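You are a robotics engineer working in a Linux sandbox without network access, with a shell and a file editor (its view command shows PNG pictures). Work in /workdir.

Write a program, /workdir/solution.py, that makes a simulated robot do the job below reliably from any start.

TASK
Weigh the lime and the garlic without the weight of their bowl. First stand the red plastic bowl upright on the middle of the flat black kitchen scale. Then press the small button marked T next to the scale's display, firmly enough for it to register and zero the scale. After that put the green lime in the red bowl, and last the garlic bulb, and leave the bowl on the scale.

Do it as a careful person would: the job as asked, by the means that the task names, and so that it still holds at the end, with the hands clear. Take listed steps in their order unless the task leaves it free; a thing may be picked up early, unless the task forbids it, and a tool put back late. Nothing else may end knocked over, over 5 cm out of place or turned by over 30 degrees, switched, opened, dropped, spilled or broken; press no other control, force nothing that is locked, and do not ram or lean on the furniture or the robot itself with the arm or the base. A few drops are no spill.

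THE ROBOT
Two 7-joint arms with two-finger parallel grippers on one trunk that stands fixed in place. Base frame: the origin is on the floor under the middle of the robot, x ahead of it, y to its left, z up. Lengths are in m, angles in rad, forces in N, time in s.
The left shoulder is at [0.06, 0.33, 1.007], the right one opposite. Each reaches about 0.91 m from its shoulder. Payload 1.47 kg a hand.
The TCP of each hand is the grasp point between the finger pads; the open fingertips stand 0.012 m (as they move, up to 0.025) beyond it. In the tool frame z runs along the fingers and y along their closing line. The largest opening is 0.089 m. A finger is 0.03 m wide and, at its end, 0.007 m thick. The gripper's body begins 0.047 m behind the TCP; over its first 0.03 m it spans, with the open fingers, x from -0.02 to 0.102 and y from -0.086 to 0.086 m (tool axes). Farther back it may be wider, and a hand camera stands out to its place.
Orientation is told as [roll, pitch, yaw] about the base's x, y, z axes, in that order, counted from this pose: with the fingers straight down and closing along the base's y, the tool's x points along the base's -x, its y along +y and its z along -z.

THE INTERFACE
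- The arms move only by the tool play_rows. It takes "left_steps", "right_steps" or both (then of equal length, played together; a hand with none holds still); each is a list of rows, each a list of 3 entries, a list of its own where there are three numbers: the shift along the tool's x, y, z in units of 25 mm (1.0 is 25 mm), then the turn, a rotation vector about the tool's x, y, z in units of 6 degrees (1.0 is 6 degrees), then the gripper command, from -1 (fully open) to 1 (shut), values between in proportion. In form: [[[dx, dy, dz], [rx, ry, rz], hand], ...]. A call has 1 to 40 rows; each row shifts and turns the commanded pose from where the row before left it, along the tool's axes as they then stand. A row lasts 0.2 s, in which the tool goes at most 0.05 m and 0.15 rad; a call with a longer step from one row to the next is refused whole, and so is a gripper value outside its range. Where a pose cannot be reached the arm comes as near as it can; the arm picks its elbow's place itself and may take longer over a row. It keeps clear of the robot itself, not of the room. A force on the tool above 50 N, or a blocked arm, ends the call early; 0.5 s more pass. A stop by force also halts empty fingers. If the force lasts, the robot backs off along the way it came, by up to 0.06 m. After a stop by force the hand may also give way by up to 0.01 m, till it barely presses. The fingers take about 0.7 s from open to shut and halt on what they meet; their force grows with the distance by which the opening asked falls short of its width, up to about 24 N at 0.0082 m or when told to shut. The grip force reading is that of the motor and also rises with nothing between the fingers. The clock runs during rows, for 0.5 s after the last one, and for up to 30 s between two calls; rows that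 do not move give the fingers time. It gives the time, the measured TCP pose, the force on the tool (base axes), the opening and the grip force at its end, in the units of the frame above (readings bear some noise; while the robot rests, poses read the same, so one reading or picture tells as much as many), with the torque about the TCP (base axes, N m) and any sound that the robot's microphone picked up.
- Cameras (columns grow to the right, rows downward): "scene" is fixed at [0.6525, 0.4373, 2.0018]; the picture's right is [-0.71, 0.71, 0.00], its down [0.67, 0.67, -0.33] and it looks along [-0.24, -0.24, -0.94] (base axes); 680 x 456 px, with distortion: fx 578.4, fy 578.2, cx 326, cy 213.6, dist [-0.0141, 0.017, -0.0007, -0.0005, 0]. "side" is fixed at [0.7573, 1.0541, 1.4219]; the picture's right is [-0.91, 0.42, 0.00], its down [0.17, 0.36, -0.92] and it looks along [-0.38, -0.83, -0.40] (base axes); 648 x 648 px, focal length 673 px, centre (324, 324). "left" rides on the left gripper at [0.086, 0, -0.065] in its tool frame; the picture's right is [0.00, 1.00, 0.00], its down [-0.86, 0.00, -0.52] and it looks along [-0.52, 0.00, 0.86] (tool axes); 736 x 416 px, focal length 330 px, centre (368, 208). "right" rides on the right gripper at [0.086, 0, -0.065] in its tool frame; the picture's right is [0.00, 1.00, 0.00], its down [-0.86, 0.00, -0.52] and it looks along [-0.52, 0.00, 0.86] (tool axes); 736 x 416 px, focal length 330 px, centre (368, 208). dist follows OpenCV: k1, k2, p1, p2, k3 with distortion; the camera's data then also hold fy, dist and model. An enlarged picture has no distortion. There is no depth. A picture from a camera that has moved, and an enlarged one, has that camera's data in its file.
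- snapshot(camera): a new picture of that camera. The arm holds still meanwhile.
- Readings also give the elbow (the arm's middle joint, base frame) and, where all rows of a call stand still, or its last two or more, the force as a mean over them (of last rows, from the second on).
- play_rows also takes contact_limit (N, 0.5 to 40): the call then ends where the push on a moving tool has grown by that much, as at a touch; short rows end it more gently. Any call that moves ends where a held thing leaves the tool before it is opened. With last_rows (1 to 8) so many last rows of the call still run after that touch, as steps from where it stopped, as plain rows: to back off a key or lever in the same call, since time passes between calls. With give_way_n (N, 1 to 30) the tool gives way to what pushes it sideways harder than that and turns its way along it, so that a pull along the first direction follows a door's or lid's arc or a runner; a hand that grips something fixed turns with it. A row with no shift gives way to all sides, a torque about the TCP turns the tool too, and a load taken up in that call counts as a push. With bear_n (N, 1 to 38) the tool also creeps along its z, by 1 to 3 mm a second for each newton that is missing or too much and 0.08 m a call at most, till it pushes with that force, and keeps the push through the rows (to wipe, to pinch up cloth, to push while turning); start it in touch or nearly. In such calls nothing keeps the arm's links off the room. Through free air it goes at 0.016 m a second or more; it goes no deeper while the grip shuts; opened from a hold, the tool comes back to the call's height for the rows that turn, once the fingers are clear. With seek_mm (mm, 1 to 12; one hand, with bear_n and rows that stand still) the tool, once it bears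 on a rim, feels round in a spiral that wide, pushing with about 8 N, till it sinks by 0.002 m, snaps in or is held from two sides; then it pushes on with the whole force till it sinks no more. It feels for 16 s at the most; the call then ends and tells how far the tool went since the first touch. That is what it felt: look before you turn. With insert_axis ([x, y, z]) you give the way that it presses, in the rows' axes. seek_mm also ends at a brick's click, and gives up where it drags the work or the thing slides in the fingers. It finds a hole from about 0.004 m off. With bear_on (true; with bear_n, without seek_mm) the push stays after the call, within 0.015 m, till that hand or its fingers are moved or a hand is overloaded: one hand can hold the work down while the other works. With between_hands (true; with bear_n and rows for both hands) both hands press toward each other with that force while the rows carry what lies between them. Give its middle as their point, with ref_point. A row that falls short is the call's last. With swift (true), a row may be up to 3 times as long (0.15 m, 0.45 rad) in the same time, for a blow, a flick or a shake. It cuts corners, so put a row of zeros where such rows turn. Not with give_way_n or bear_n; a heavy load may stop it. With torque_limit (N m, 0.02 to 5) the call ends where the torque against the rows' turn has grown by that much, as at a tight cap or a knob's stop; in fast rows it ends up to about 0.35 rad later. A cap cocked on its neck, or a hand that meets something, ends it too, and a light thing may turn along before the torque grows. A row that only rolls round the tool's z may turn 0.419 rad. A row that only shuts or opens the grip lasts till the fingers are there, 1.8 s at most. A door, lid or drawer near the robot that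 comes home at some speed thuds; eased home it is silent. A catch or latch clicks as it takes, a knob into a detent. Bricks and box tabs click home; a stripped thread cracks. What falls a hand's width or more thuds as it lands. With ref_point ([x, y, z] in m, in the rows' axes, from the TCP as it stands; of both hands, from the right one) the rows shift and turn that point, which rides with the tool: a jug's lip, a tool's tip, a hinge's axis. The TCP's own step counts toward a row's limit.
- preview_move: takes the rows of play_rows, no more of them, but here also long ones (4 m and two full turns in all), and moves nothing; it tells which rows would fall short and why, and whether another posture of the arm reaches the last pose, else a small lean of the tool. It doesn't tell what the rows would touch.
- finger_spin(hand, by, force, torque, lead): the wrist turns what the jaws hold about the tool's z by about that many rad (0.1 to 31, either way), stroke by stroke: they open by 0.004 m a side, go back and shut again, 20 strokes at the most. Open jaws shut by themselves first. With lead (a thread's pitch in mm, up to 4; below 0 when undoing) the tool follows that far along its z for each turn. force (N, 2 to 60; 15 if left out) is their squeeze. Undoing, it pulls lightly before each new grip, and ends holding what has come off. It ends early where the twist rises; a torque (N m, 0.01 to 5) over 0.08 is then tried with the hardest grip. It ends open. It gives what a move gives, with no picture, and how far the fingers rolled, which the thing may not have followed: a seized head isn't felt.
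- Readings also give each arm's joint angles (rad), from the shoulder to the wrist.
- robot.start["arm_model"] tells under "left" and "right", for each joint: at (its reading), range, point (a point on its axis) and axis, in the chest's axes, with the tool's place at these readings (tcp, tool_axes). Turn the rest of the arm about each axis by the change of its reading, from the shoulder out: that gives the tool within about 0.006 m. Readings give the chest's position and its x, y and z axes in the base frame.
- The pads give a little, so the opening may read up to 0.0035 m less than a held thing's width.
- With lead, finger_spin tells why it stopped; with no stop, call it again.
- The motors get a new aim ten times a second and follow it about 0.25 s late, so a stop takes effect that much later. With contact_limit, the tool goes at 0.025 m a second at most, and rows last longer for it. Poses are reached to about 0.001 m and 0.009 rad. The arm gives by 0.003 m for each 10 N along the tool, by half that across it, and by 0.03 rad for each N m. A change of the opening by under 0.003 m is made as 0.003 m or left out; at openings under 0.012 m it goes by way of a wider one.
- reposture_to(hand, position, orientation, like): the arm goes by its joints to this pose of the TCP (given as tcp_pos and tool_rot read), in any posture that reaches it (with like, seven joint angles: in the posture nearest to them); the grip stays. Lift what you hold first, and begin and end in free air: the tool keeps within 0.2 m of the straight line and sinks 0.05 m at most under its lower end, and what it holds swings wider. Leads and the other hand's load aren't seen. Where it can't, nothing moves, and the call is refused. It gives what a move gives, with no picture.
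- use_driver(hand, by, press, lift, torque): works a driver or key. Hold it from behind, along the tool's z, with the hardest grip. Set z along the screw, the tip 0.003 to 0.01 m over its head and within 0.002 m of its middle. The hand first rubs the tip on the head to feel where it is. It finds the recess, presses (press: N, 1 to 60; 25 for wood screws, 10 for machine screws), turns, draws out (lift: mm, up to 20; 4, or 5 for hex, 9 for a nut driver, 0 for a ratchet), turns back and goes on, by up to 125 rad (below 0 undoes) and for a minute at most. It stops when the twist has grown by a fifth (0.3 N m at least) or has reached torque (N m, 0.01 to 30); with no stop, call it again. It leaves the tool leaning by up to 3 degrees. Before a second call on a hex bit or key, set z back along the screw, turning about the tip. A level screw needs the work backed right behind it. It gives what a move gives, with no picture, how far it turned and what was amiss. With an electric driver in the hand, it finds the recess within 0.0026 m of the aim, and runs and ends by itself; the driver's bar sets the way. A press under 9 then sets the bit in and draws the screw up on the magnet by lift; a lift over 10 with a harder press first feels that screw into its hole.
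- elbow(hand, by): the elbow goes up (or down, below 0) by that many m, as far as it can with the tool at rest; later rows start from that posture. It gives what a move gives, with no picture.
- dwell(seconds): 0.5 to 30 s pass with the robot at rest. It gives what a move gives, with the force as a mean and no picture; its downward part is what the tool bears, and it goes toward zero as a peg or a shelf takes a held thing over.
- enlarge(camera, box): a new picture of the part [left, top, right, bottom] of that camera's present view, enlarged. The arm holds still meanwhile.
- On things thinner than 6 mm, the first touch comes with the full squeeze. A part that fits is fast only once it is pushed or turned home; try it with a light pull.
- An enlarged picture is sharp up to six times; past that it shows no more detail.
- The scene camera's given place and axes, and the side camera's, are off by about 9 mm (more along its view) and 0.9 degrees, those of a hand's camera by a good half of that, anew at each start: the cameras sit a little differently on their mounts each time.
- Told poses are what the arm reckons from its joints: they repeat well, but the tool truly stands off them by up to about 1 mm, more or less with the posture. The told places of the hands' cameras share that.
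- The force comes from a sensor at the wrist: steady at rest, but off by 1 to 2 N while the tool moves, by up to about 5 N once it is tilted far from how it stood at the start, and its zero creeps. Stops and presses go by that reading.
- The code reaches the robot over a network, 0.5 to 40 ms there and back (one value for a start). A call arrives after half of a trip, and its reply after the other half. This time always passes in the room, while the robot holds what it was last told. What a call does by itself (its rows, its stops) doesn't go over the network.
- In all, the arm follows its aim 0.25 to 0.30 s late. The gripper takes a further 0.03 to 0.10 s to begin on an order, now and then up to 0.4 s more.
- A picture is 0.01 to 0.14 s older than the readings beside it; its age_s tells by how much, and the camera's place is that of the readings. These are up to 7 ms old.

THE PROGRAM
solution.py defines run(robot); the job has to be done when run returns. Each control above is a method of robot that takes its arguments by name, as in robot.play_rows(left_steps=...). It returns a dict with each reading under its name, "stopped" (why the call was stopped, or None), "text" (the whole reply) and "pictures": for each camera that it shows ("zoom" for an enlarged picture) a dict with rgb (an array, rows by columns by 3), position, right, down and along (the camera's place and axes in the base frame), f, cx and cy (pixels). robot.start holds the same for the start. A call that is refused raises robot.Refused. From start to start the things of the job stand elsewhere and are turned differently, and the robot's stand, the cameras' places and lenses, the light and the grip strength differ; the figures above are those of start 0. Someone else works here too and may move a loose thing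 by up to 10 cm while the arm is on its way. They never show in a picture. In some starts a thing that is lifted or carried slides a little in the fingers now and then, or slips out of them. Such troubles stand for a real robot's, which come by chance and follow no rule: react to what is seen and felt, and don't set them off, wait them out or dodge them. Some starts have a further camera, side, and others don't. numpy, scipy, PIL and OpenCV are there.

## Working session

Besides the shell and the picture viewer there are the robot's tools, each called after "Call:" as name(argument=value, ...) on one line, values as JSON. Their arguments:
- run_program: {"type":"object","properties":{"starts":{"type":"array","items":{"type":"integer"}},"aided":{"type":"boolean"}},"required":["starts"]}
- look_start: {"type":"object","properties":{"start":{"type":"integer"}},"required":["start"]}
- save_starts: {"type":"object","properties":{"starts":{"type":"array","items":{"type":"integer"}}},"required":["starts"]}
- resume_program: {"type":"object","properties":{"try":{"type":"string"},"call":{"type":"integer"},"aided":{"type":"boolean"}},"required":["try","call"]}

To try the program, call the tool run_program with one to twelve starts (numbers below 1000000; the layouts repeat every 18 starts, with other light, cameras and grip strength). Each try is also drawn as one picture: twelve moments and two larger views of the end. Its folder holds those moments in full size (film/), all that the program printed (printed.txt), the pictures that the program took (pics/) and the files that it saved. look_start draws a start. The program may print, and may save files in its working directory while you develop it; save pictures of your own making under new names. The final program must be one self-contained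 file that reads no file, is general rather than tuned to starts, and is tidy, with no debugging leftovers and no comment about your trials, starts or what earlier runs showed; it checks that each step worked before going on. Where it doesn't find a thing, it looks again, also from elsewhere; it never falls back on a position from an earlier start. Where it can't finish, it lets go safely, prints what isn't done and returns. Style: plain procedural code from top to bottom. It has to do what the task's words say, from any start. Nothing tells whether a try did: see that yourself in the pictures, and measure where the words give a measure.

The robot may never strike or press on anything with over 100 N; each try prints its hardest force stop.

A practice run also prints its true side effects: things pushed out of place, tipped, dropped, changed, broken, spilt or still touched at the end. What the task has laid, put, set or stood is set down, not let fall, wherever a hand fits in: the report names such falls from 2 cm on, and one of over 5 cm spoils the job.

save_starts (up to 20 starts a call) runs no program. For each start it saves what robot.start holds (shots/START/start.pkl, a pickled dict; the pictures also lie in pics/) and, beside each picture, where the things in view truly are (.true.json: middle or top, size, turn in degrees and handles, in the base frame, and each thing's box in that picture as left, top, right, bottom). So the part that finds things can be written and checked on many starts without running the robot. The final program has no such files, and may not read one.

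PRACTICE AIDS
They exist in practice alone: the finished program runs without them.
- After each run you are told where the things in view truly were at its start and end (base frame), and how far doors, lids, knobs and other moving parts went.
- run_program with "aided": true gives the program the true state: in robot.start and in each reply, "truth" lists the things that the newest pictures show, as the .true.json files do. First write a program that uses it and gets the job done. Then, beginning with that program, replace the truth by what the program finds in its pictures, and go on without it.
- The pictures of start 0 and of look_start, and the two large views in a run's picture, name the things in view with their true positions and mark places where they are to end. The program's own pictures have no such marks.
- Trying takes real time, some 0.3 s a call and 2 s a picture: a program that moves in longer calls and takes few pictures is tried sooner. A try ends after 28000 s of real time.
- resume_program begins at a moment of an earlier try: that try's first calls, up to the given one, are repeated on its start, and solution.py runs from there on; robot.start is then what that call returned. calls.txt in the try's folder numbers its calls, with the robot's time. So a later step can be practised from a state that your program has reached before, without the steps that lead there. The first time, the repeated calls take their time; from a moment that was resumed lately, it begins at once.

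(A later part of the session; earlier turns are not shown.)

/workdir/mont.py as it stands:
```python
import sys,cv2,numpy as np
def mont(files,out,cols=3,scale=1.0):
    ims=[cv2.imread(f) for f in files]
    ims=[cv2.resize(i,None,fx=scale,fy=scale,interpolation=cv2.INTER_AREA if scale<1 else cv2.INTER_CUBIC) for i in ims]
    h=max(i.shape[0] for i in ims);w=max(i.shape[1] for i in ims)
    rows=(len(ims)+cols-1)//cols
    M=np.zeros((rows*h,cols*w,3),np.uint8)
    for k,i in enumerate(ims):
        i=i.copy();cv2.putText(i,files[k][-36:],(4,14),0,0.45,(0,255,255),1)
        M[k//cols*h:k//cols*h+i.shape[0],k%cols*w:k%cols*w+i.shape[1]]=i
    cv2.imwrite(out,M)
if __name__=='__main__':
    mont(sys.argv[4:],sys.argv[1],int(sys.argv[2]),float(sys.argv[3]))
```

View /workdir/m1.png

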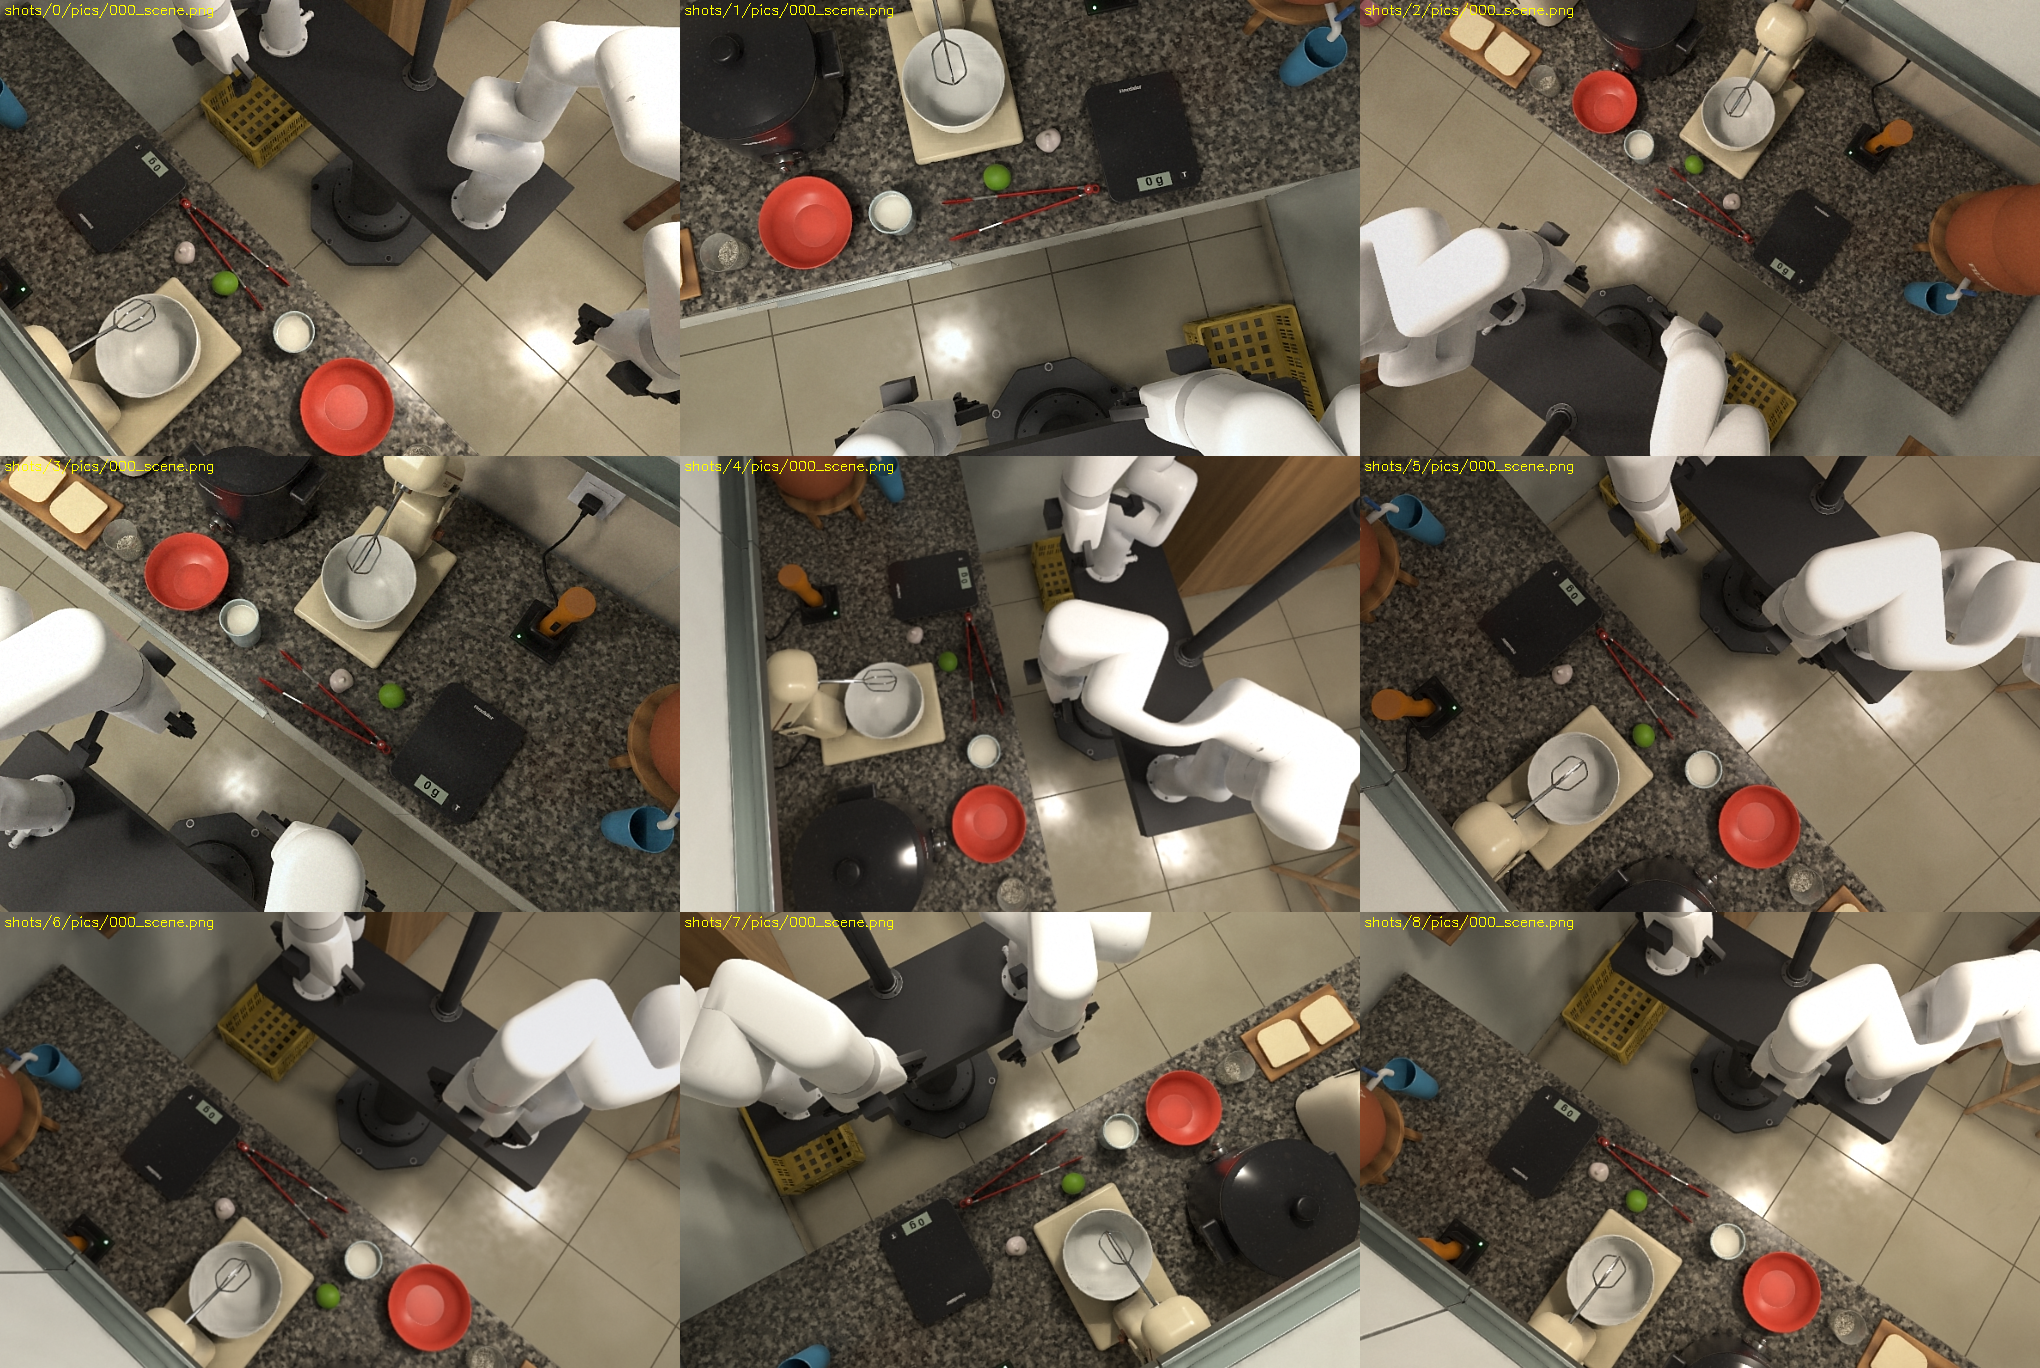

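View /workdir/m2.png

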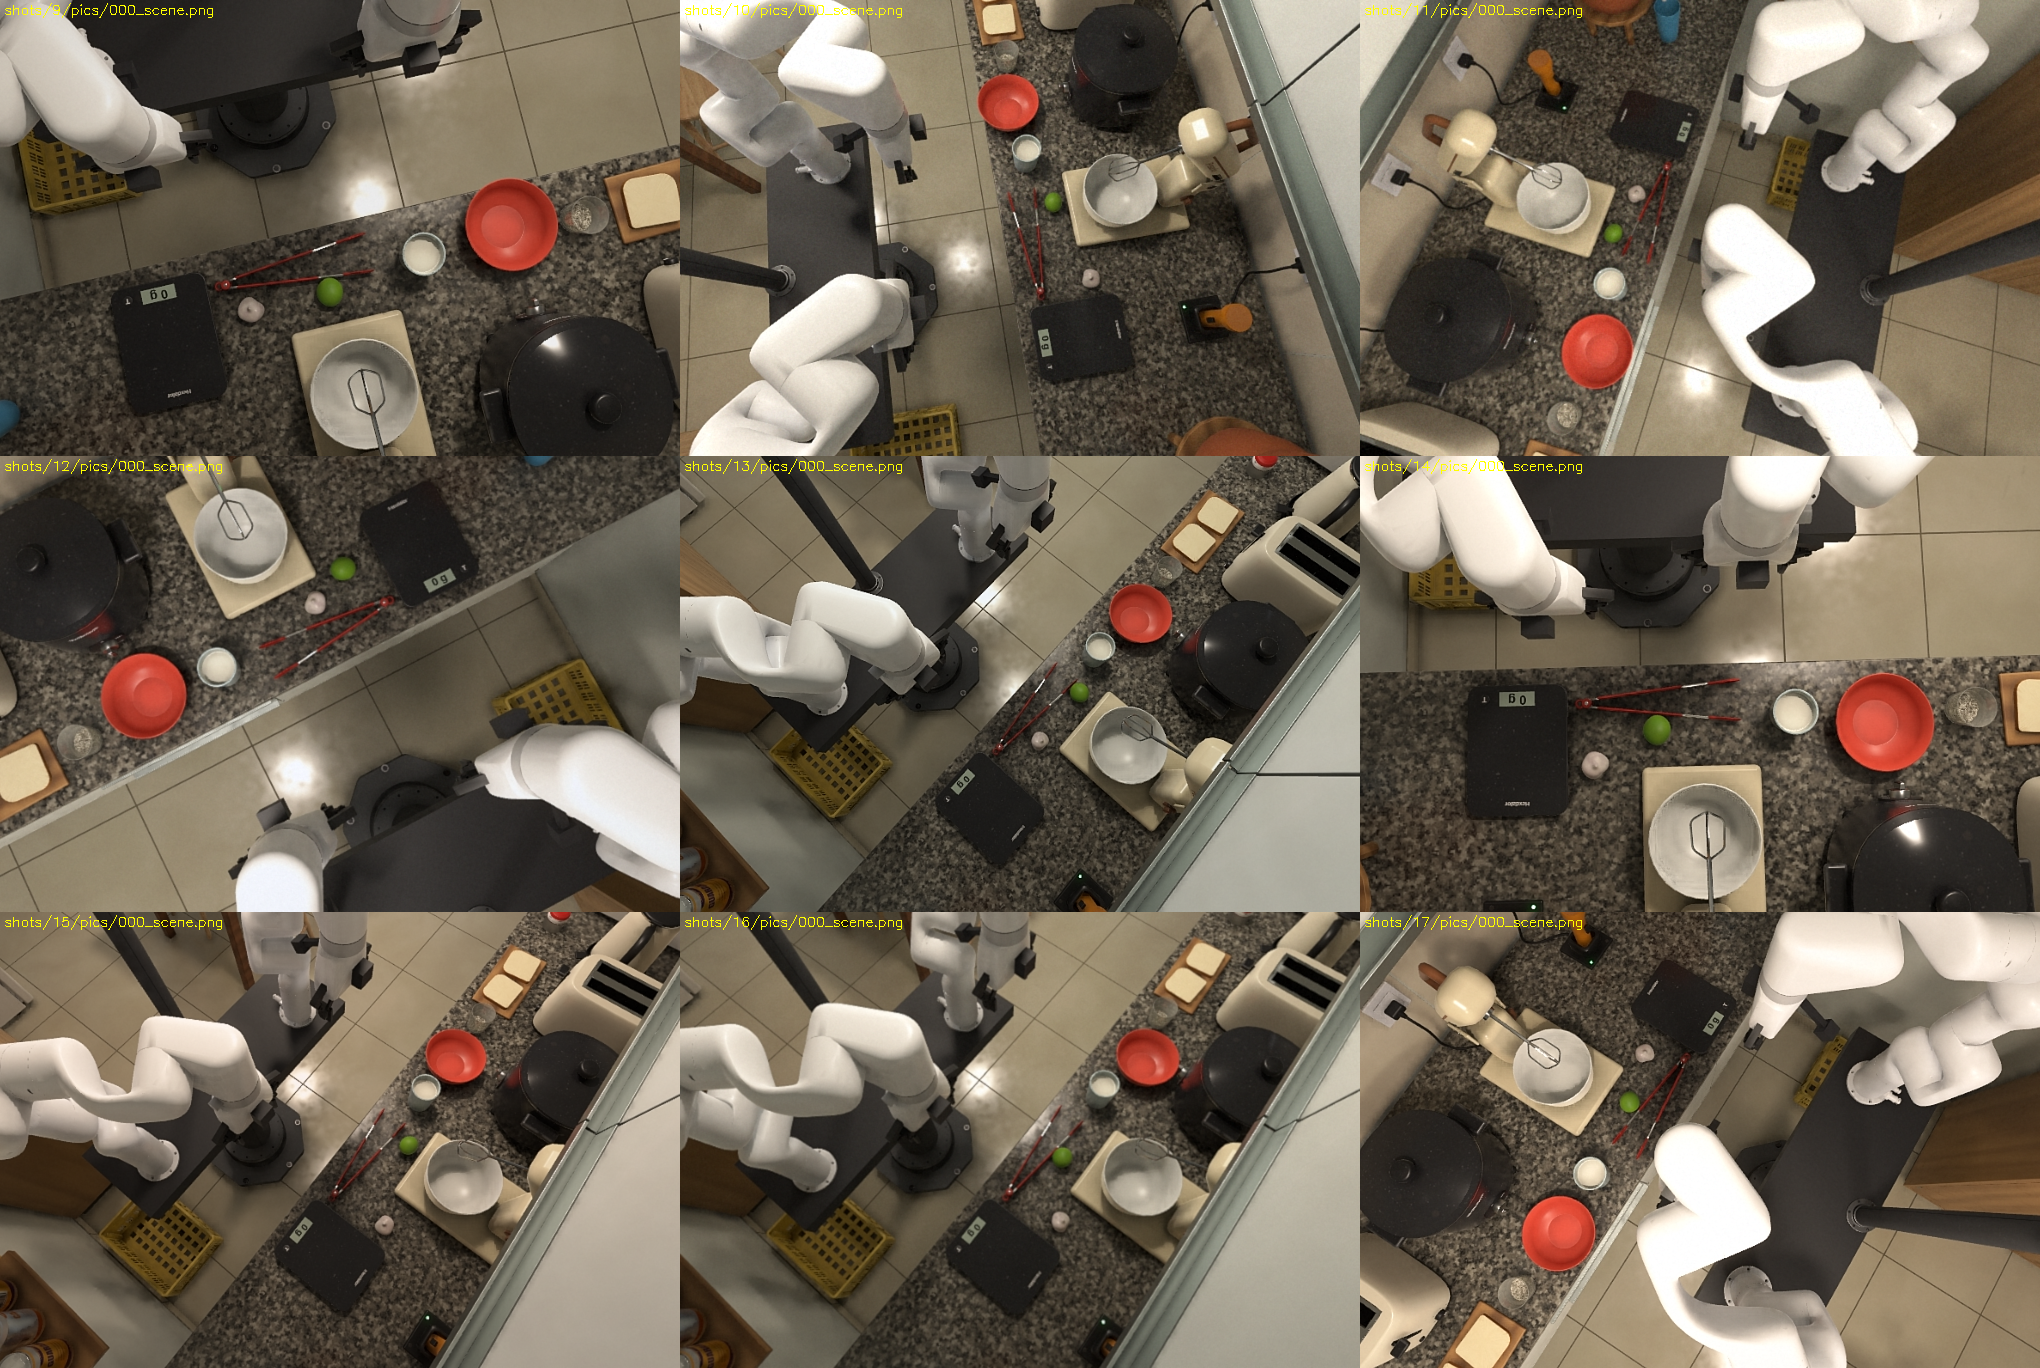

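```bash
cd /workdir; python3 mont.py m1.png 4 0.75 $(for i in 1 2 3 4 5 6 7 8 9 10 11 12; do echo shots/$i/pics/000_side.png; done)
python3 mont.py m2.png 2 1 $(for i in 1 4 6 ; do echo shots/$i/pics/000_right.png shots/$i/pics/000_left.png; done)
```

```text
(no output)
```

View /workdir/m1.png

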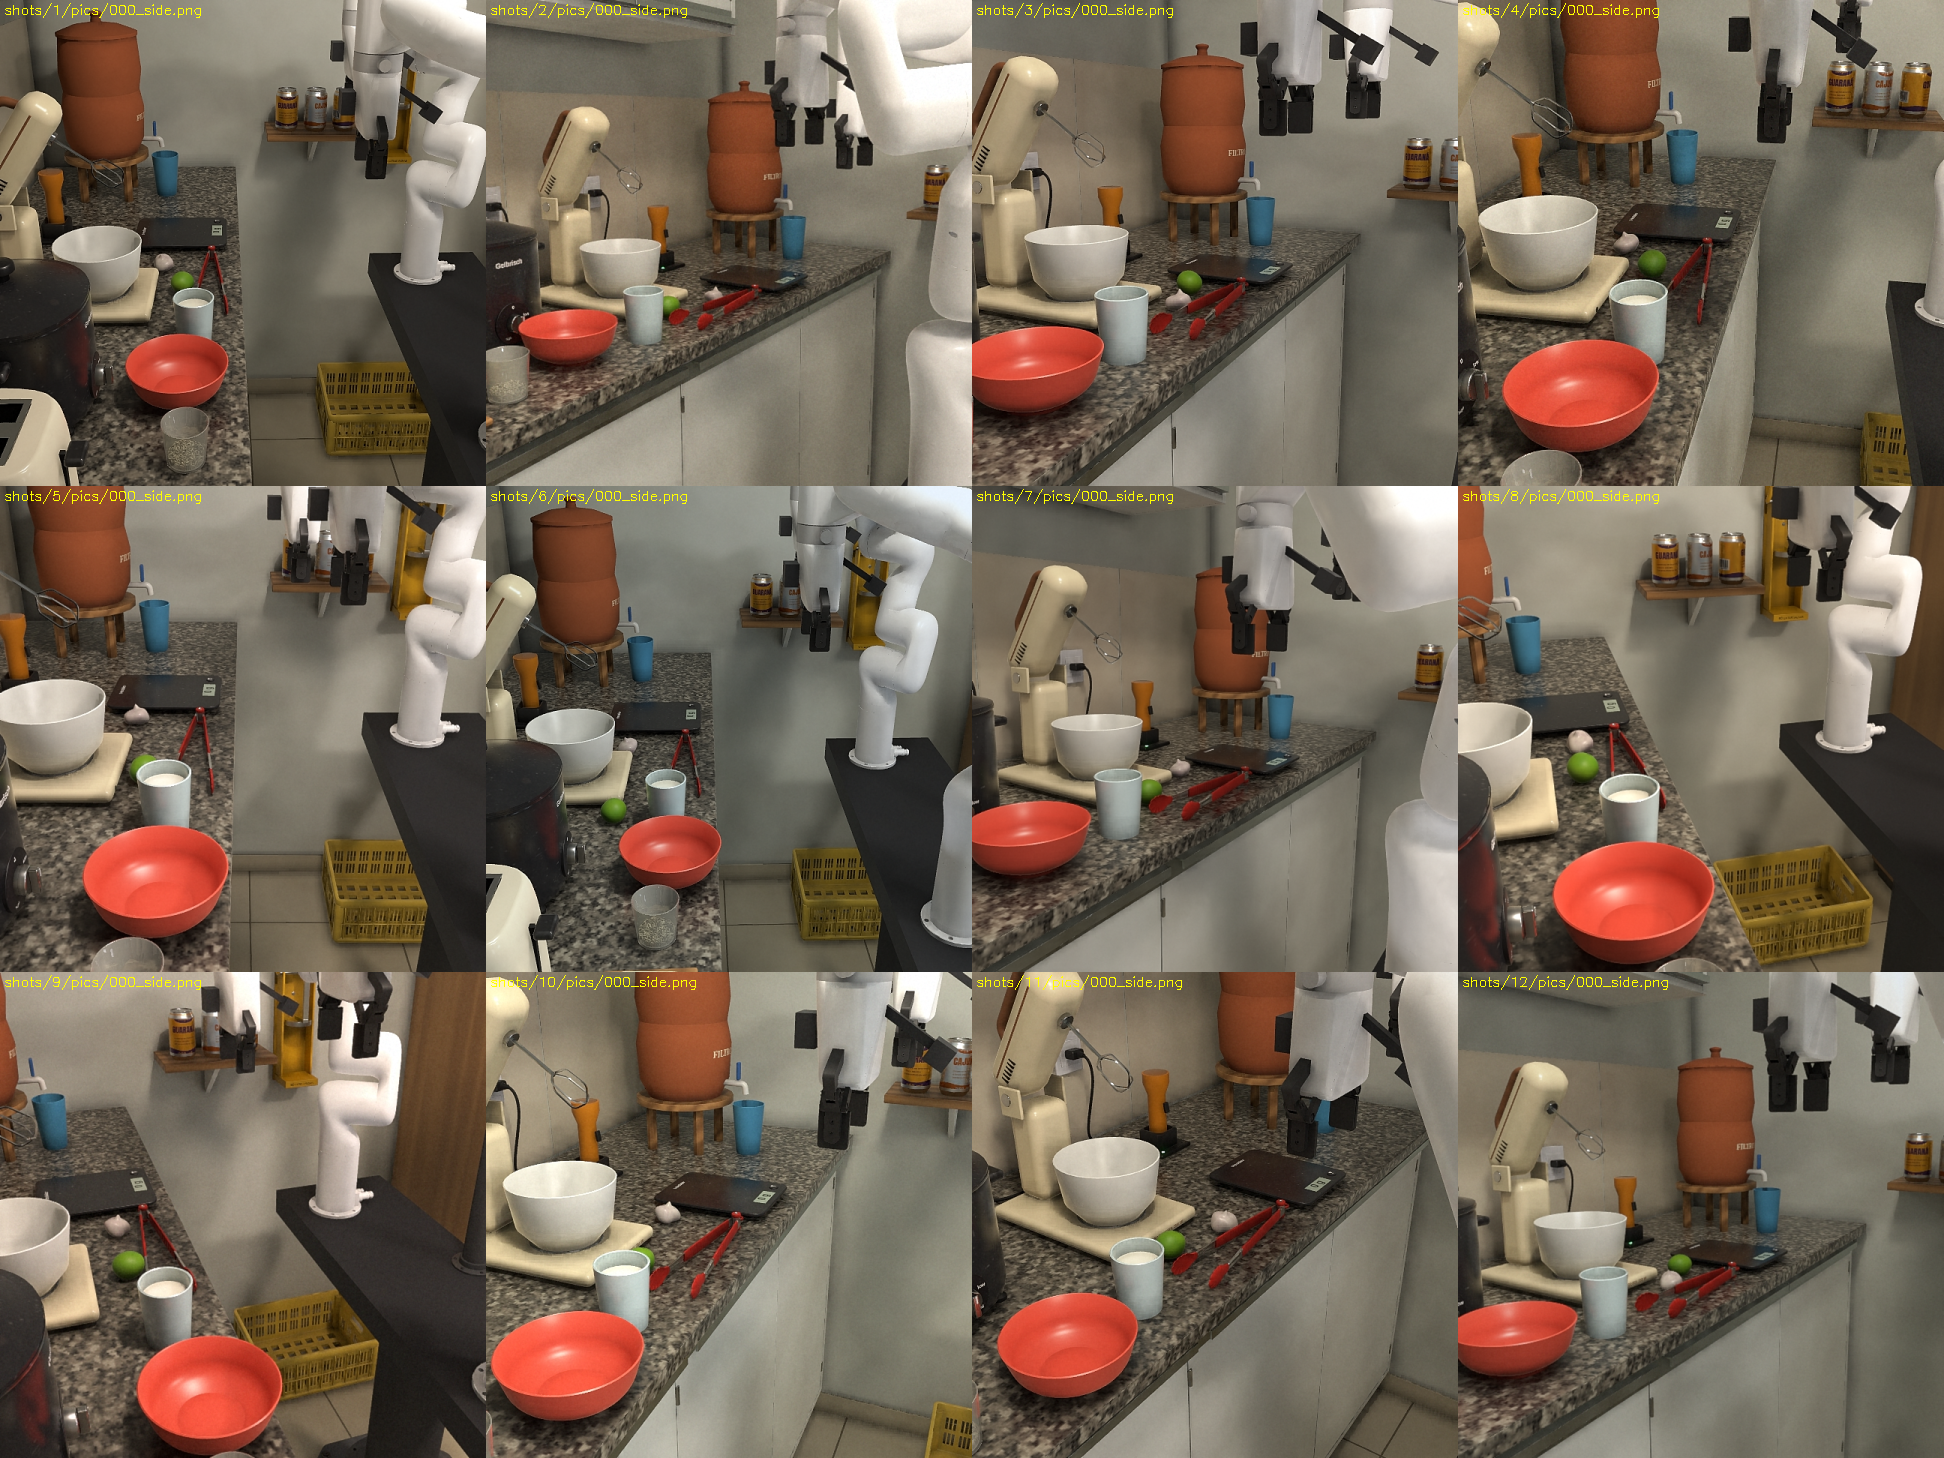

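View /workdir/m2.png

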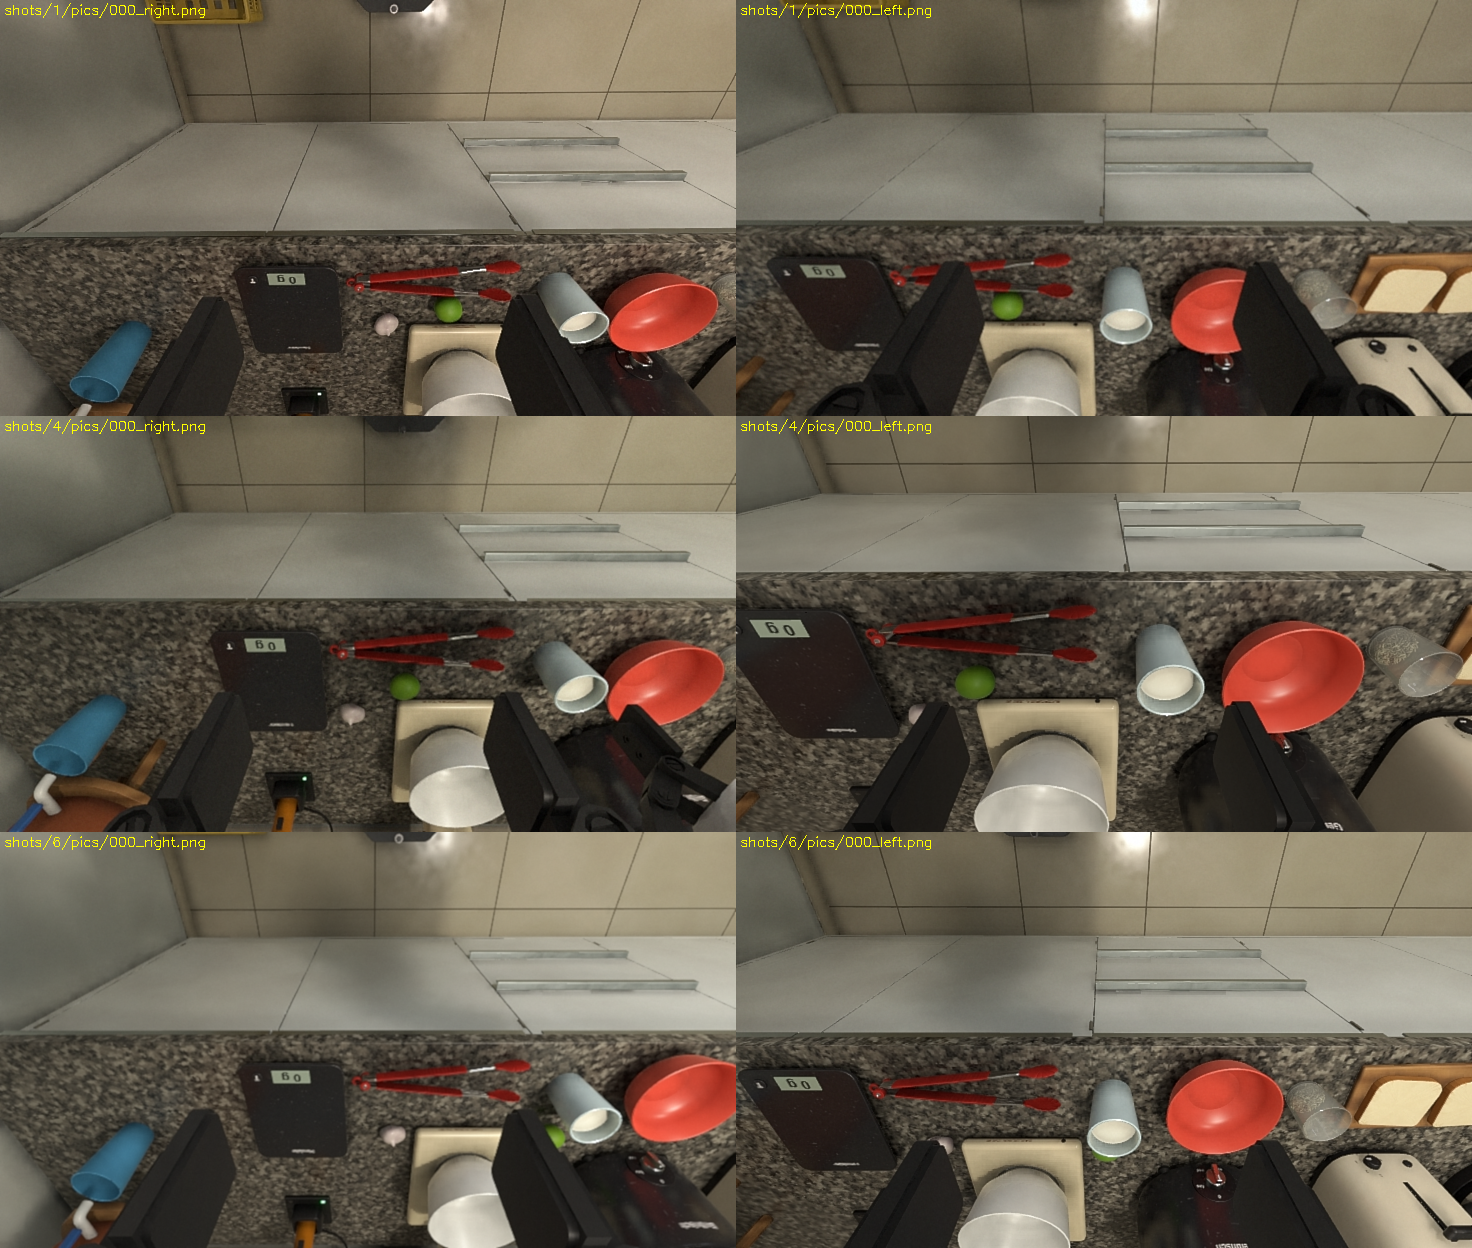

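```bash
cd /workdir; python3 - <<'E'
import json,glob
seen=set()
for s in [4,7,14,17,5]:
  for f in glob.glob(f'shots/{s}/pics/*.true.json'):
    for t in json.load(open(f))['things']:
        if t['name'] in('cream jug','mixing bowl','rice cooker heat dial') and (s,t['name']) not in seen:
            seen.add((s,t['name']));print(s,t)
E
cat > solution.py <<'E'
import pickle
import numpy as np
from scipy.spatial.transform import Rotation as Rot
DOWN = np.diag([-1.0, 1.0, -1.0])
S = {}
def pose(hand):
    r = S['r']
    return np.array(r[hand+'_tcp_pos']), Rot.from_euler('xyz', r[hand+'_tool_rot']).as_matrix() @ DOWN
def rpy(r,p,y): return Rot.from_euler('xyz',[r,p,y]).as_matrix() @ DOWN
def rows_to(p0,R0,p1,R1,g,step=0.04,turn=0.12):
    w = Rot.from_matrix(R0.T@R1).as_rotvec()
    n = int(max(1,np.ceil(np.linalg.norm(p1-p0)/step),np.ceil(np.linalg.norm(w)/turn)))
    rows=[]
    for i in range(n):
        R = R0@Rot.from_rotvec(w*i/n).as_matrix()
        rows.append([(R.T@(p1-p0)/n/0.025).tolist(),(np.degrees(w)/n/6).tolist(),g])
    return rows
def go(robot,hand,p,R,g=-1,**k):
    p0,R0=pose(hand)
    rows=rows_to(p0,R0,np.array(p),R,g)+[[[0,0,0],[0,0,0],g]]*2
    r=robot.play_rows(**{hand+'_steps':rows},**k)
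    S['r']={**S['r'],**r}
    p1,R1=pose(hand)
    print(hand,np.round(p,3),'err',np.round(p1-p,4),np.round(Rot.from_matrix(R1@R.T).as_rotvec(),3),r['stopped'],list(r['pictures']),r['t'])
    return r
def run(robot):
    S['r']=robot.start
    T={t['name']:t for t in robot.start['truth']}
    o=np.array(T['kitchen scale pan']['top'])-[0.648,-0.18,0.918]
    log=[]
    def snap(c,tag):
        r=robot.snapshot(camera=c); log.append((tag,c,{**S['r'],**r})); return r
    r=go(robot,'left',o+[0.5,0.55,1.2],DOWN); print(r['text']); print(list(r))
    r=snap('left','l'); print(r['text']); print(list(r))
    go(robot,'right',o+[0.5,-0.25,1.2],DOWN)
    for y,x,z,yaw in [(0.45,0.55,1.2,0),(0.35,0.55,1.2,0),(0.25,0.55,1.2,0),(0.15,0.55,1.2,0),(0.2,0.55,1.12,-0.5),(0.3,0.55,1.12,0.5),(0.43,0.55,1.1,0)]:
        go(robot,'left',o+[x,y,z],rpy(0,0,yaw)); snap('left','l')
    for y,x,z,yaw in [(-0.25,0.55,1.2,0),(-0.15,0.55,1.2,0),(-0.05,0.55,1.2,0),(0.05,0.55,1.2,0),(0.1,0.55,1.12,0.5),(0.0,0.55,1.12,-0.5),(-0.2,0.55,1.05,0)]:
        go(robot,'right',o+[x,y,z],rpy(0,0,yaw)); snap('right','r')
    r=robot.enlarge(camera='right',box=[200,100,500,300]); print(r['text']); log.append(('z','right',r))
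    print({k:(v if k!='rgb' else v.shape) for k,v in r['pictures']['zoom'].items()})
    p0,R0=pose('left')
    r=robot.preview_move(left_steps=rows_to(p0,R0,np.array([0.7,-0.28,1.0]),DOWN,-1,step=0.1)); print(r)
    r=robot.preview_move(left_steps=rows_to(p0,R0,np.array([0.5,0.28,1.1]),DOWN,-1,step=0.1)); print(r)
    cam=robot.start['pictures']['side']
    for yaw,g in [(0,-1),(-1.3,-1),(-1.3,0),(-1.3,1)]:
        p=o+[0.48,0.35,1.08]
        go(robot,'left',p,rpy(0,0,yaw),g)
        robot.dwell(seconds=1)
        d=p+[0,0,0.1]-cam['position'];zz=d@cam['along']
        u=cam['cx']+cam['f']*d@cam['right']/zz;v=cam['cy']+cam['f']*d@cam['down']/zz;h=cam['f']*0.17/zz
        r=robot.enlarge(camera='side',box=[int(max(0,u-h)),int(max(0,v-h)),int(min(648,u+h)),int(min(648,v+h))]); log.append(('g','side',{**S['r'],**r}))
    pickle.dump(log,open('log.pkl','wb'))
E
```

```text
4 {'name': 'cream jug', 'centre': [0.53, 0.18, 0.945], 'size': [0.072, 0.072, 0.09], 'yaw': 90.0, 'tilt': 0, 'foot_top_z': [0.9, 0.99], 'box': [201, 373, 280, 486]}
4 {'name': 'mixing bowl', 'centre': [0.72, 0.03, 0.978], 'size': [0.17, 0.162, 0.1], 'yaw': 90.0, 'tilt': 0, 'foot_top_z': [0.928, 1.028], 'box': [27, 260, 187, 387]}
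4 {'name': 'rice cooker heat dial', 'centre': [0.663, 0.35, 0.952], 'handles': [[0.664, 0.35, 0.952]], 'moves': 'turns', 'axis': [-1.0, 0.0, 0.0], 'pivot': [0.673, 0.35, 0.952], 'now': 210.0, 'shut_open': [210.0, 0.0], 'box': [0, 490, 41, 534]}
7 {'name': 'cream jug', 'centre': [0.53, 0.28, 0.945], 'size': [0.072, 0.072, 0.09], 'yaw': 90.0, 'tilt': 0, 'foot_top_z': [0.9, 0.99], 'box': [162, 377, 227, 472]}
7 {'name': 'mixing bowl', 'centre': [0.72, 0.13, 0.978], 'size': [0.17, 0.162, 0.1], 'yaw': 90.0, 'tilt': 0, 'foot_top_z': [0.928, 1.028], 'box': [105, 304, 227, 392]}
14 {'name': 'cream jug', 'centre': [0.53, 0.28, 0.945], 'size': [0.072, 0.072, 0.09], 'yaw': 90.0, 'tilt': 0, 'foot_top_z': [0.9, 0.99], 'box': [178, 378, 261, 474]}
14 {'name': 'mixing bowl', 'centre': [0.72, 0.13, 0.978], 'size': [0.17, 0.162, 0.1], 'yaw': 90.0, 'tilt': 0, 'foot_top_z': [0.928, 1.028], 'box': [0, 280, 104, 423]}
17 {'name': 'cream jug', 'centre': [0.53, 0.28, 0.945], 'size': [0.072, 0.072, 0.09], 'yaw': 90.0, 'tilt': 0, 'foot_top_z': [0.9, 0.99], 'box': [205, 374, 260, 443]}
17 {'name': 'mixing bowl', 'centre': [0.72, 0.13, 0.978], 'size': [0.17, 0.162, 0.1], 'yaw': 90.0, 'tilt': 0, 'foot_top_z': [0.928, 1.028], 'box': [83, 284, 198, 380]}
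5 {'name': 'cream jug', 'centre': [0.58, 0.28, 0.945], 'size': [0.072, 0.072, 0.09], 'yaw': 90.0, 'tilt': 0, 'foot_top_z': [0.9, 0.99], 'box': [182, 365, 255, 457]}
```

Call:
run_program(starts=[6], aided=true)

```text
start 6: the program ran to its end; ended at 46 s after 46 calls; force stops 0; side effects: none; picture: runs/002_start6/film.png
truly, at the start (base frame, m): plastic bowl middle [0.566, 0.384, 0.93], turned 168.0 degrees; kitchen scale pan top [0.648, -0.23, 0.918], turned -90.0 degrees; kitchen scale tare button middle [0.544, -0.285, 0.919], slid to -0.0 (shut 0.0, open 0.002); lime middle [0.677, 0.222, 0.921], turned 100.0 degrees; garlic bulb middle [0.683, -0.06, 0.918], turned -7.0 degrees; cream jug middle [0.58, 0.23, 0.945], turned 90.0 degrees; mixer beater middle [0.74, 0.08, 1.17], turned to -0.0 degrees (shut 0.0, open 360.0); tongs middle [0.54, 0.016, 0.915], turned 90.0 degrees
truly, at the end (base frame, m): plastic bowl middle [0.566, 0.384, 0.93], turned 168.0 degrees; kitchen scale pan top [0.648, -0.23, 0.918], turned -90.0 degrees; kitchen scale tare button middle [0.544, -0.285, 0.919], slid to -0.0 (shut 0.0, open 0.002); lime middle [0.677, 0.222, 0.921], turned 100.0 degrees; garlic bulb middle [0.683, -0.06, 0.918], turned -7.0 degrees; kitchen scale middle [0.63, -0.23, 0.909], turned -90.0 degrees; cream jug middle [0.58, 0.23, 0.945], turned 90.0 degrees; rice cooker heat dial middle [0.713, 0.4, 0.952], turned to 210.0 degrees (shut 210.0, open 0.0); tongs middle [0.54, 0.016, 0.915], turned 90.0 degrees; rice measuring cup middle [0.58, 0.53, 0.933], turned 90.0 degrees; clay filter tap middle [0.715, -0.54, 1.088], turned to 0.0 degrees (shut 0.0, open 60.0); plastic beaker middle [0.69, -0.54, 0.958],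 turned 90.0 degrees; mixer beater middle [0.74, 0.08, 1.17], turned to -0.0 degrees (shut 0.0, open 360.0); torch switch middle [0.905, -0.24, 0.995], turned to -10.0 degrees (shut -10.0, open 10.0); rice cooker lid middle [0.843, 0.4, 1.115], turned -90.0 degrees; mixing bowl middle [0.77, 0.08, 0.978], turned 90.0 degrees
truly, parts that move: kitchen scale tare button slides from 0 (shut) to 2 (open) mm: -0 at the start, -0 to -0 on the way, -0 at the end; mixer beater turns from 0 (shut) to 360 (open) degrees: -0 at the start, -0 to -0 on the way, -0 at the end; rice cooker heat dial turns from 210 (shut) to 0 (open) degrees: 210 at the start, 210 to 210 on the way, 210 at the end; toaster browning dial turns from 0 (shut) to 250 (open) degrees: 100 at the start, 100 to 100 on the way, 100 at the end; toaster cancel button slides from 0 (shut) to 2 (open) mm: -0 at the start, -0 to -0 on the way, -0 at the end; toaster lever slides from 0 (shut) to 76 (open) mm: -0 at the start, -0 to -0 on the way, -0 at the end; clay filter tap turns from 0 (shut) to 60 (open) degrees: 0 at the start, 0 to 0 on the way, 0 at the end; mixer head turns from 0 (shut) to 55 (open) degrees: 55 at the start, 55 to 55 on the way, 55 at the end
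48, 0.044], 'yaw': 100.0, 'tilt': 19, 'foot_top_z': [0.889, 0.952]}, {'name': 'garlic bulb', 'centre': [0.683, -0.06, 0.918], 'size': [0.046, 0.046, 0.04], 'yaw': -7.0, 'tilt': 15, 'foot_top_z': [0.89, 0.945]}, {'name': 'kitchen scale', 'centre': [0.63, -0.23, 0.909], 'size': [0.17, 0.22, 0.018], 'yaw': -90.0, 'tilt': 0, 'foot_top_z': [0.9, 0.918]}, {'name': 'rice cooker heat dial', 'centre': [0.713, 0.4, 0.952], 'handles': [[0.714, 0.4, 0.952]], 'moves': 'turns', 'axis': [-1.0, 0.0, 0.0], 'pivot': [0.723, 0.4, 0.952], 'now': 210.0, 'shut_open': [210.0, 0.0]}, {'name': 'cream jug', 'centre': [0.58, 0.23, 0.945], 'size': [0.072, 0.072, 0.09], 'yaw': 90.0, 'tilt': 0, 'foot_top_z': [0.9, 0.99]}, {'name': 'rice measuring cup', 'centre': [0.58, 0.53, 0.933], 'size': [0.066, 0.066, 0.065], 'yaw': 90.0, 'tilt': 0, 'foot_top_z': [0.9, 0.965]}, {'name': 'tongs', 'centre': [0.54, 0.016, 0.915], 'size': [0.269, 0.045, 0.03], 'yaw': 90.0, 'tilt': 0, 'foot_top_z': [0.9, 0.93], 'handles': [[0.555, -0.016, 0.915]]}, {'name': 'rice cooker lid', 'centre': [0.843, 0.4, 1.115], 'size': [0.24, 0.236, 0.063], 'yaw': -90.0, 'tilt': 0, 'foot_top_z': [1.083, 1.146], 'handles': [[0.843, 0.4, 1.138]]}, {'name': 'rice cooker', 'centre': [0.843, 0.4, 0.995], 'size': [0.3, 0.236, 0.19], 'yaw': -90.0, 'tilt': 0, 'foot_top_z': [0.9, 1.09], 'handles': [[0.843, 0.26, 1.052], [0.843, 0.54, 1.052]]}, {'name': 'clay filter tap', 'centre': [0.715, -0.54, 1.088], 'handles': [[0.715, -0.54, 1.095]], 'moves': 'turns', 'axis': [0.0, -1.0, 0.0], 'pivot': [0.715, -0.54, 1.068], 'now': 0.0, 'shut_open': [0.0, 60.0]}, {'name': 'plastic beaker', 'centre': [0.69, -0.54, 0.958], 'size': [0.074, 0.074, 0.115], 'yaw': 90.0, 'tilt': 0, 'foot_top_z': [0.9, 1.015]}, {'name': 'bread slice', 'centre': [0.581, 0.667, 0.917],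 'corners': [[0.539, 0.627, 0.919], [0.618, 0.618, 0.92], [0.623, 0.712, 0.92], [0.545, 0.711, 0.917]], 'top_z': 0.923}, {'name': 'toaster browning dial', 'centre': [0.691, 0.66, 0.938], 'handles': [[0.69, 0.66, 0.938]], 'moves': 'turns', 'axis': [1.0, 0.0, 0.0], 'pivot': [0.697, 0.66, 0.938], 'now': 100.0, 'shut_open': [0.0, 250.0]}], 'pictures': {}}
left [0.48 0.3  1.08] err [-0.0002 -0.0003 -0.0004] [-0.002 -0.002 -0.003] None [] 34.9
left [0.48 0.3  1.08] err [-0.0002 -0.0001 -0.0002] [-0.001  0.004  0.214] None [] 39.1
left [0.48 0.3  1.08] err [-0.0002  0.     -0.0002] [0.001 0.004 0.216] None [] 42.0
left [0.48 0.3  1.08] err [-0.0002  0.     -0.0002] [0.001 0.004 0.216] None [] 45.0
```

```bash
cd /workdir; ls runs/002_start6 runs/002_start6/pics | head -70 | tr '\n' ' '; cut -c1-700 runs/002_start6/printed.txt | head -70
```

```text
runs/002_start6: calls.txt film film.png log.pkl pics printed.txt solution.py  runs/002_start6/pics: 000_left.json 000_left.png 000_right.json 000_right.png 000_scene.json 000_scene.png 000_side.json 000_side.png 002_left.json 002_left.png 006_left.json 006_left.png 008_left.json 008_left.png 010_left.json 010_left.png 013_left.json 013_left.png 015_left.json 015_left.png 017_left.json 017_left.png 020_left.json 020_left.png 023_right.json 023_right.png 025_right.json 025_right.png 027_right.json 027_right.png 029_right.json 029_right.png 031_right.json 031_right.png 034_right.json 034_right.png 036_right.json 036_right.png 037_zoom.json 037_zoom.png 043_zoom.json 043_zoom.png 046_zoom.json 046_zoom.png 050_zoom.json 050_zoom.png 053_zoom.json 053_zoom.png left [0.5 0.5 1.2] err [ 0.0003 -0.0004  0.    ] [0. 0. 0.] None [] 2.8
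t: 2.8
left_tcp_pos: [0.5003, 0.4996, 1.2]
left_tool_rot: [0.0, 0.0, 0.0]
left_contact_force: [-0.1, 0.1, 0.0]
left_mean force: [0.09, 0.5, 0.17]
left_torque: [0.0, -0.01, 0.0]
left_opening: 0.0889
left_grip_force: 0.0
left_joint angles: [1.709, -0.616, -1.363, 1.203, -0.667, 1.988, -3.058]
left_elbow: [0.133, 0.4821, 1.2519]
right_tcp_pos: [0.3032, -0.1059, 1.2776]
right_tool_rot: [-0.002, 0.0, -0.002]
right_contact_force: [0.1, -0.2, 0.4]
right_mean force: [0.01, -0.11, 0.28]
right_torque: [0.03, 0.02, 0.0]
right_opening: 0.0889
right_grip_force: 0.0
right_joint angles: [0.627, -0.241, 0.087, 1.354, 0.023, 2.028, -2.419]
right_elbow: [0.0421, -0.3369, 1.3039]
left joints allow a turn about the tool's z of: [0.175, -6.283]
chest position: [0.0001, -0.0001, 1.007]
chest axes: [[1.0, 0.0, 0.0], [0.0, 1.0, 0.0], [0.0, 0.0, 1.0]]
['stopped', 'text', 't', 'left_tcp_pos', 'left_tool_rot', 'left_contact_force', 'left_mean force', 'left_torque', 'left_opening', 'left_grip_force', 'left_joint angles', 'left_elbow', 'right_tcp_pos', 'right_tool_rot', 'right_contact_force', 'right_mean force', 'right_torque', 'right_opening', 'right_grip_force', 'right_joint angles', 'right_elbow', "left joints allow a turn about the tool's z of", 'chest position', 'chest axes', 'truth', 'pictures']
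taken
['stopped', 'text', 'taken', 'truth', 'pictures']
right [ 0.5 -0.3  1.2] err [-0.0008  0.0002  0.0006] [-0.002  0.    -0.002] None [] 5.4
left [0.55 0.4  1.2 ] err [ 0.0002 -0.0004  0.0002] [0.    0.    0.001] None [] 7.0
left [0.55 0.3  1.2 ] err [-0.0007  0.0005  0.0002] [ 0.002 -0.    -0.001] None [] 8.6
left [0.55 0.2  1.2 ] err [-0.0001  0.     -0.0005] [ 0.     0.    -0.001] None [] 10.2
left [0.55 0.1  1.2 ] err [-0.0006  0.      0.0004] [-0.005 -0.005 -0.   ] None [] 12.0
left [0.55 0.15 1.12] err [0.0004 0.     0.0008] [ 0.003  0.009 -0.001] None [] 14.0
left [0.55 0.25 1.12] err [-0.0006  0.      0.0001] [ 0.001 -0.002  0.002] None [] 16.8
left [0.55 0.38 1.1 ] err [ 0.001   0.0009 -0.0004] [-0.004 -0.002 -0.003] None [] 18.8
right [ 0.55 -0.3   1.2 ] err [ 0.     -0.0001  0.0005] [-0.002  0.    -0.002] None [] 24.0
right [ 0.55 -0.2   1.2 ] err [-0.0004 -0.0002  0.0002] [-0.002 -0.002 -0.002] None [] 25.6
right [ 0.55 -0.1   1.2 ] err [-0.0005 -0.001   0.0001] [ 0.012  0.002 -0.   ] None [] 27.4
right [ 0.55 -0.    1.2 ] err [-0.0005 -0.1011  0.    ] [ 0.012  0.002 -0.   ] None [] 28.2
right [0.55 0.05 1.12] err [-0.0016 -0.1344  0.0692] [ 0.012  0.003 -0.441] None [] 29.0
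right [ 0.55 -0.05  1.12] err [ 0.0006 -0.0002  0.0002] [ 0.003 -0.004  0.001] None [] 31.0
right [ 0.55 -0.25  1.05] err [-0.0008 -0.0003  0.0015] [-0.004 -0.002  0.002] None [] 33.2
2.08 times; it has an f, cx and cy of its own
{'position': array([ 0.4628, -0.2497,  1.117 ]), 'right': array([-0.0037,  1.    , -0.0023]), 'down': array([0.8561, 0.0044, 0.5167]), 'along': array([ 0.5167, -0.    , -0.8561]), 'f': 687.0, 'cx': 405.4, 'cy': 224.6, 'age_s': 0.023, 'rgb': (416, 736, 3)}
{'stopped': None, 'text': 'left hand would fall short: row 4, 5, 6, 7 (row 4: joint 1 at its end (1 is at the shoulder); short by 0.048 m and 0.0 rad; no clear posture reaches the last pose from here)', 'left hand would fall short': 'row 4, 5, 6, 7 (row 4: joint 1 at its end (1 is at the shoulder); short by 0.048 m and 0.0 rad; no clear posture reaches the last pose from here)', 'truth': [{'name': 'plastic bowl', 'centre': [0.566, 0.384, 0.93], 'size': [0.16, 0.156, 0.061], 'yaw': 168.0, 'tilt': 0, 'foot_top_z': [0.9, 0.961]}, {'name': 'kitchen scale pan', 'top': [0.648, -0.23, 0.918], 'size': [0.146, 0.14], 'yaw': -90.0}, {'name': 'kitchen scale tare button', 'centre': [0.544, -0.285, 0.919
{'stopped': None, 'text': 'every row is in reach', 'every row is in reach': '', 'truth': [{'name': 'plastic bowl', 'centre': [0.566, 0.384, 0.93], 'size': [0.16, 0.156, 0.061], 'yaw': 168.0, 'tilt': 0, 'foot_top_z': [0.9, 0.961]}, {'name': 'kitchen scale pan', 'top': [0.648, -0.23, 0.918], 'size': [0.146, 0.14], 'yaw': -90.0}, {'name': 'kitchen scale tare button', 'centre': [0.544, -0.285, 0.919], 'handles': [[0.544, -0.285, 0.921]], 'moves': 'slides', 'axis': [0.0, 0.0, -1.0], 'now': -0.0, 'shut_open': [0.0, 0.002]}, {'name': 'lime', 'centre': [0.677, 0.222, 0.921], 'size': [0.05, 0.048, 0.044], 'yaw': 100.0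, 'tilt': 19, 'foot_top_z': [0.889, 0.952]}, {'name': 'garlic bulb', 'centre': [0.68
left [0.48 0.3  1.08] err [-0.0002 -0.0003 -0.0004] [-0.002 -0.002 -0.003] None [] 34.9
left [0.48 0.3  1.08] err [-0.0002 -0.0001 -0.0002] [-0.001  0.004  0.214] None [] 39.1
left [0.48 0.3  1.08] err [-0.0002  0.     -0.0002] [0.001 0.004 0.216] None [] 42.0
left [0.48 0.3  1.08] err [-0.0002  0.     -0.0002] [0.001 0.004 0.216] None [] 45.0
```

```bash
cd /workdir; P=runs/002_start6/pics; python3 mont.py m1.png 2 1 $P/006_left.png $P/010_left.png $P/015_left.png $P/020_left.png $P/027_right.png $P/034_right.png $P/036_right.png $P/037_zoom.png;  python3 mont.py m2.png 2 1 $P/043_zoom.png $P/046_zoom.png $P/050_zoom.png $P/053_zoom.png; cat runs/002_start6/calls.txt | head -12 | cut -c1-200
```

```text
1 2.8 s play_rows
2 2.9 s snapshot
3 5.4 s play_rows
4 7.0 s play_rows
5 7.0 s snapshot
6 8.6 s play_rows
7 8.7 s snapshot
8 10.2 s play_rows
9 10.3 s snapshot
10 12.0 s play_rows
11 12.0 s snapshot
12 14.0 s play_rows
```

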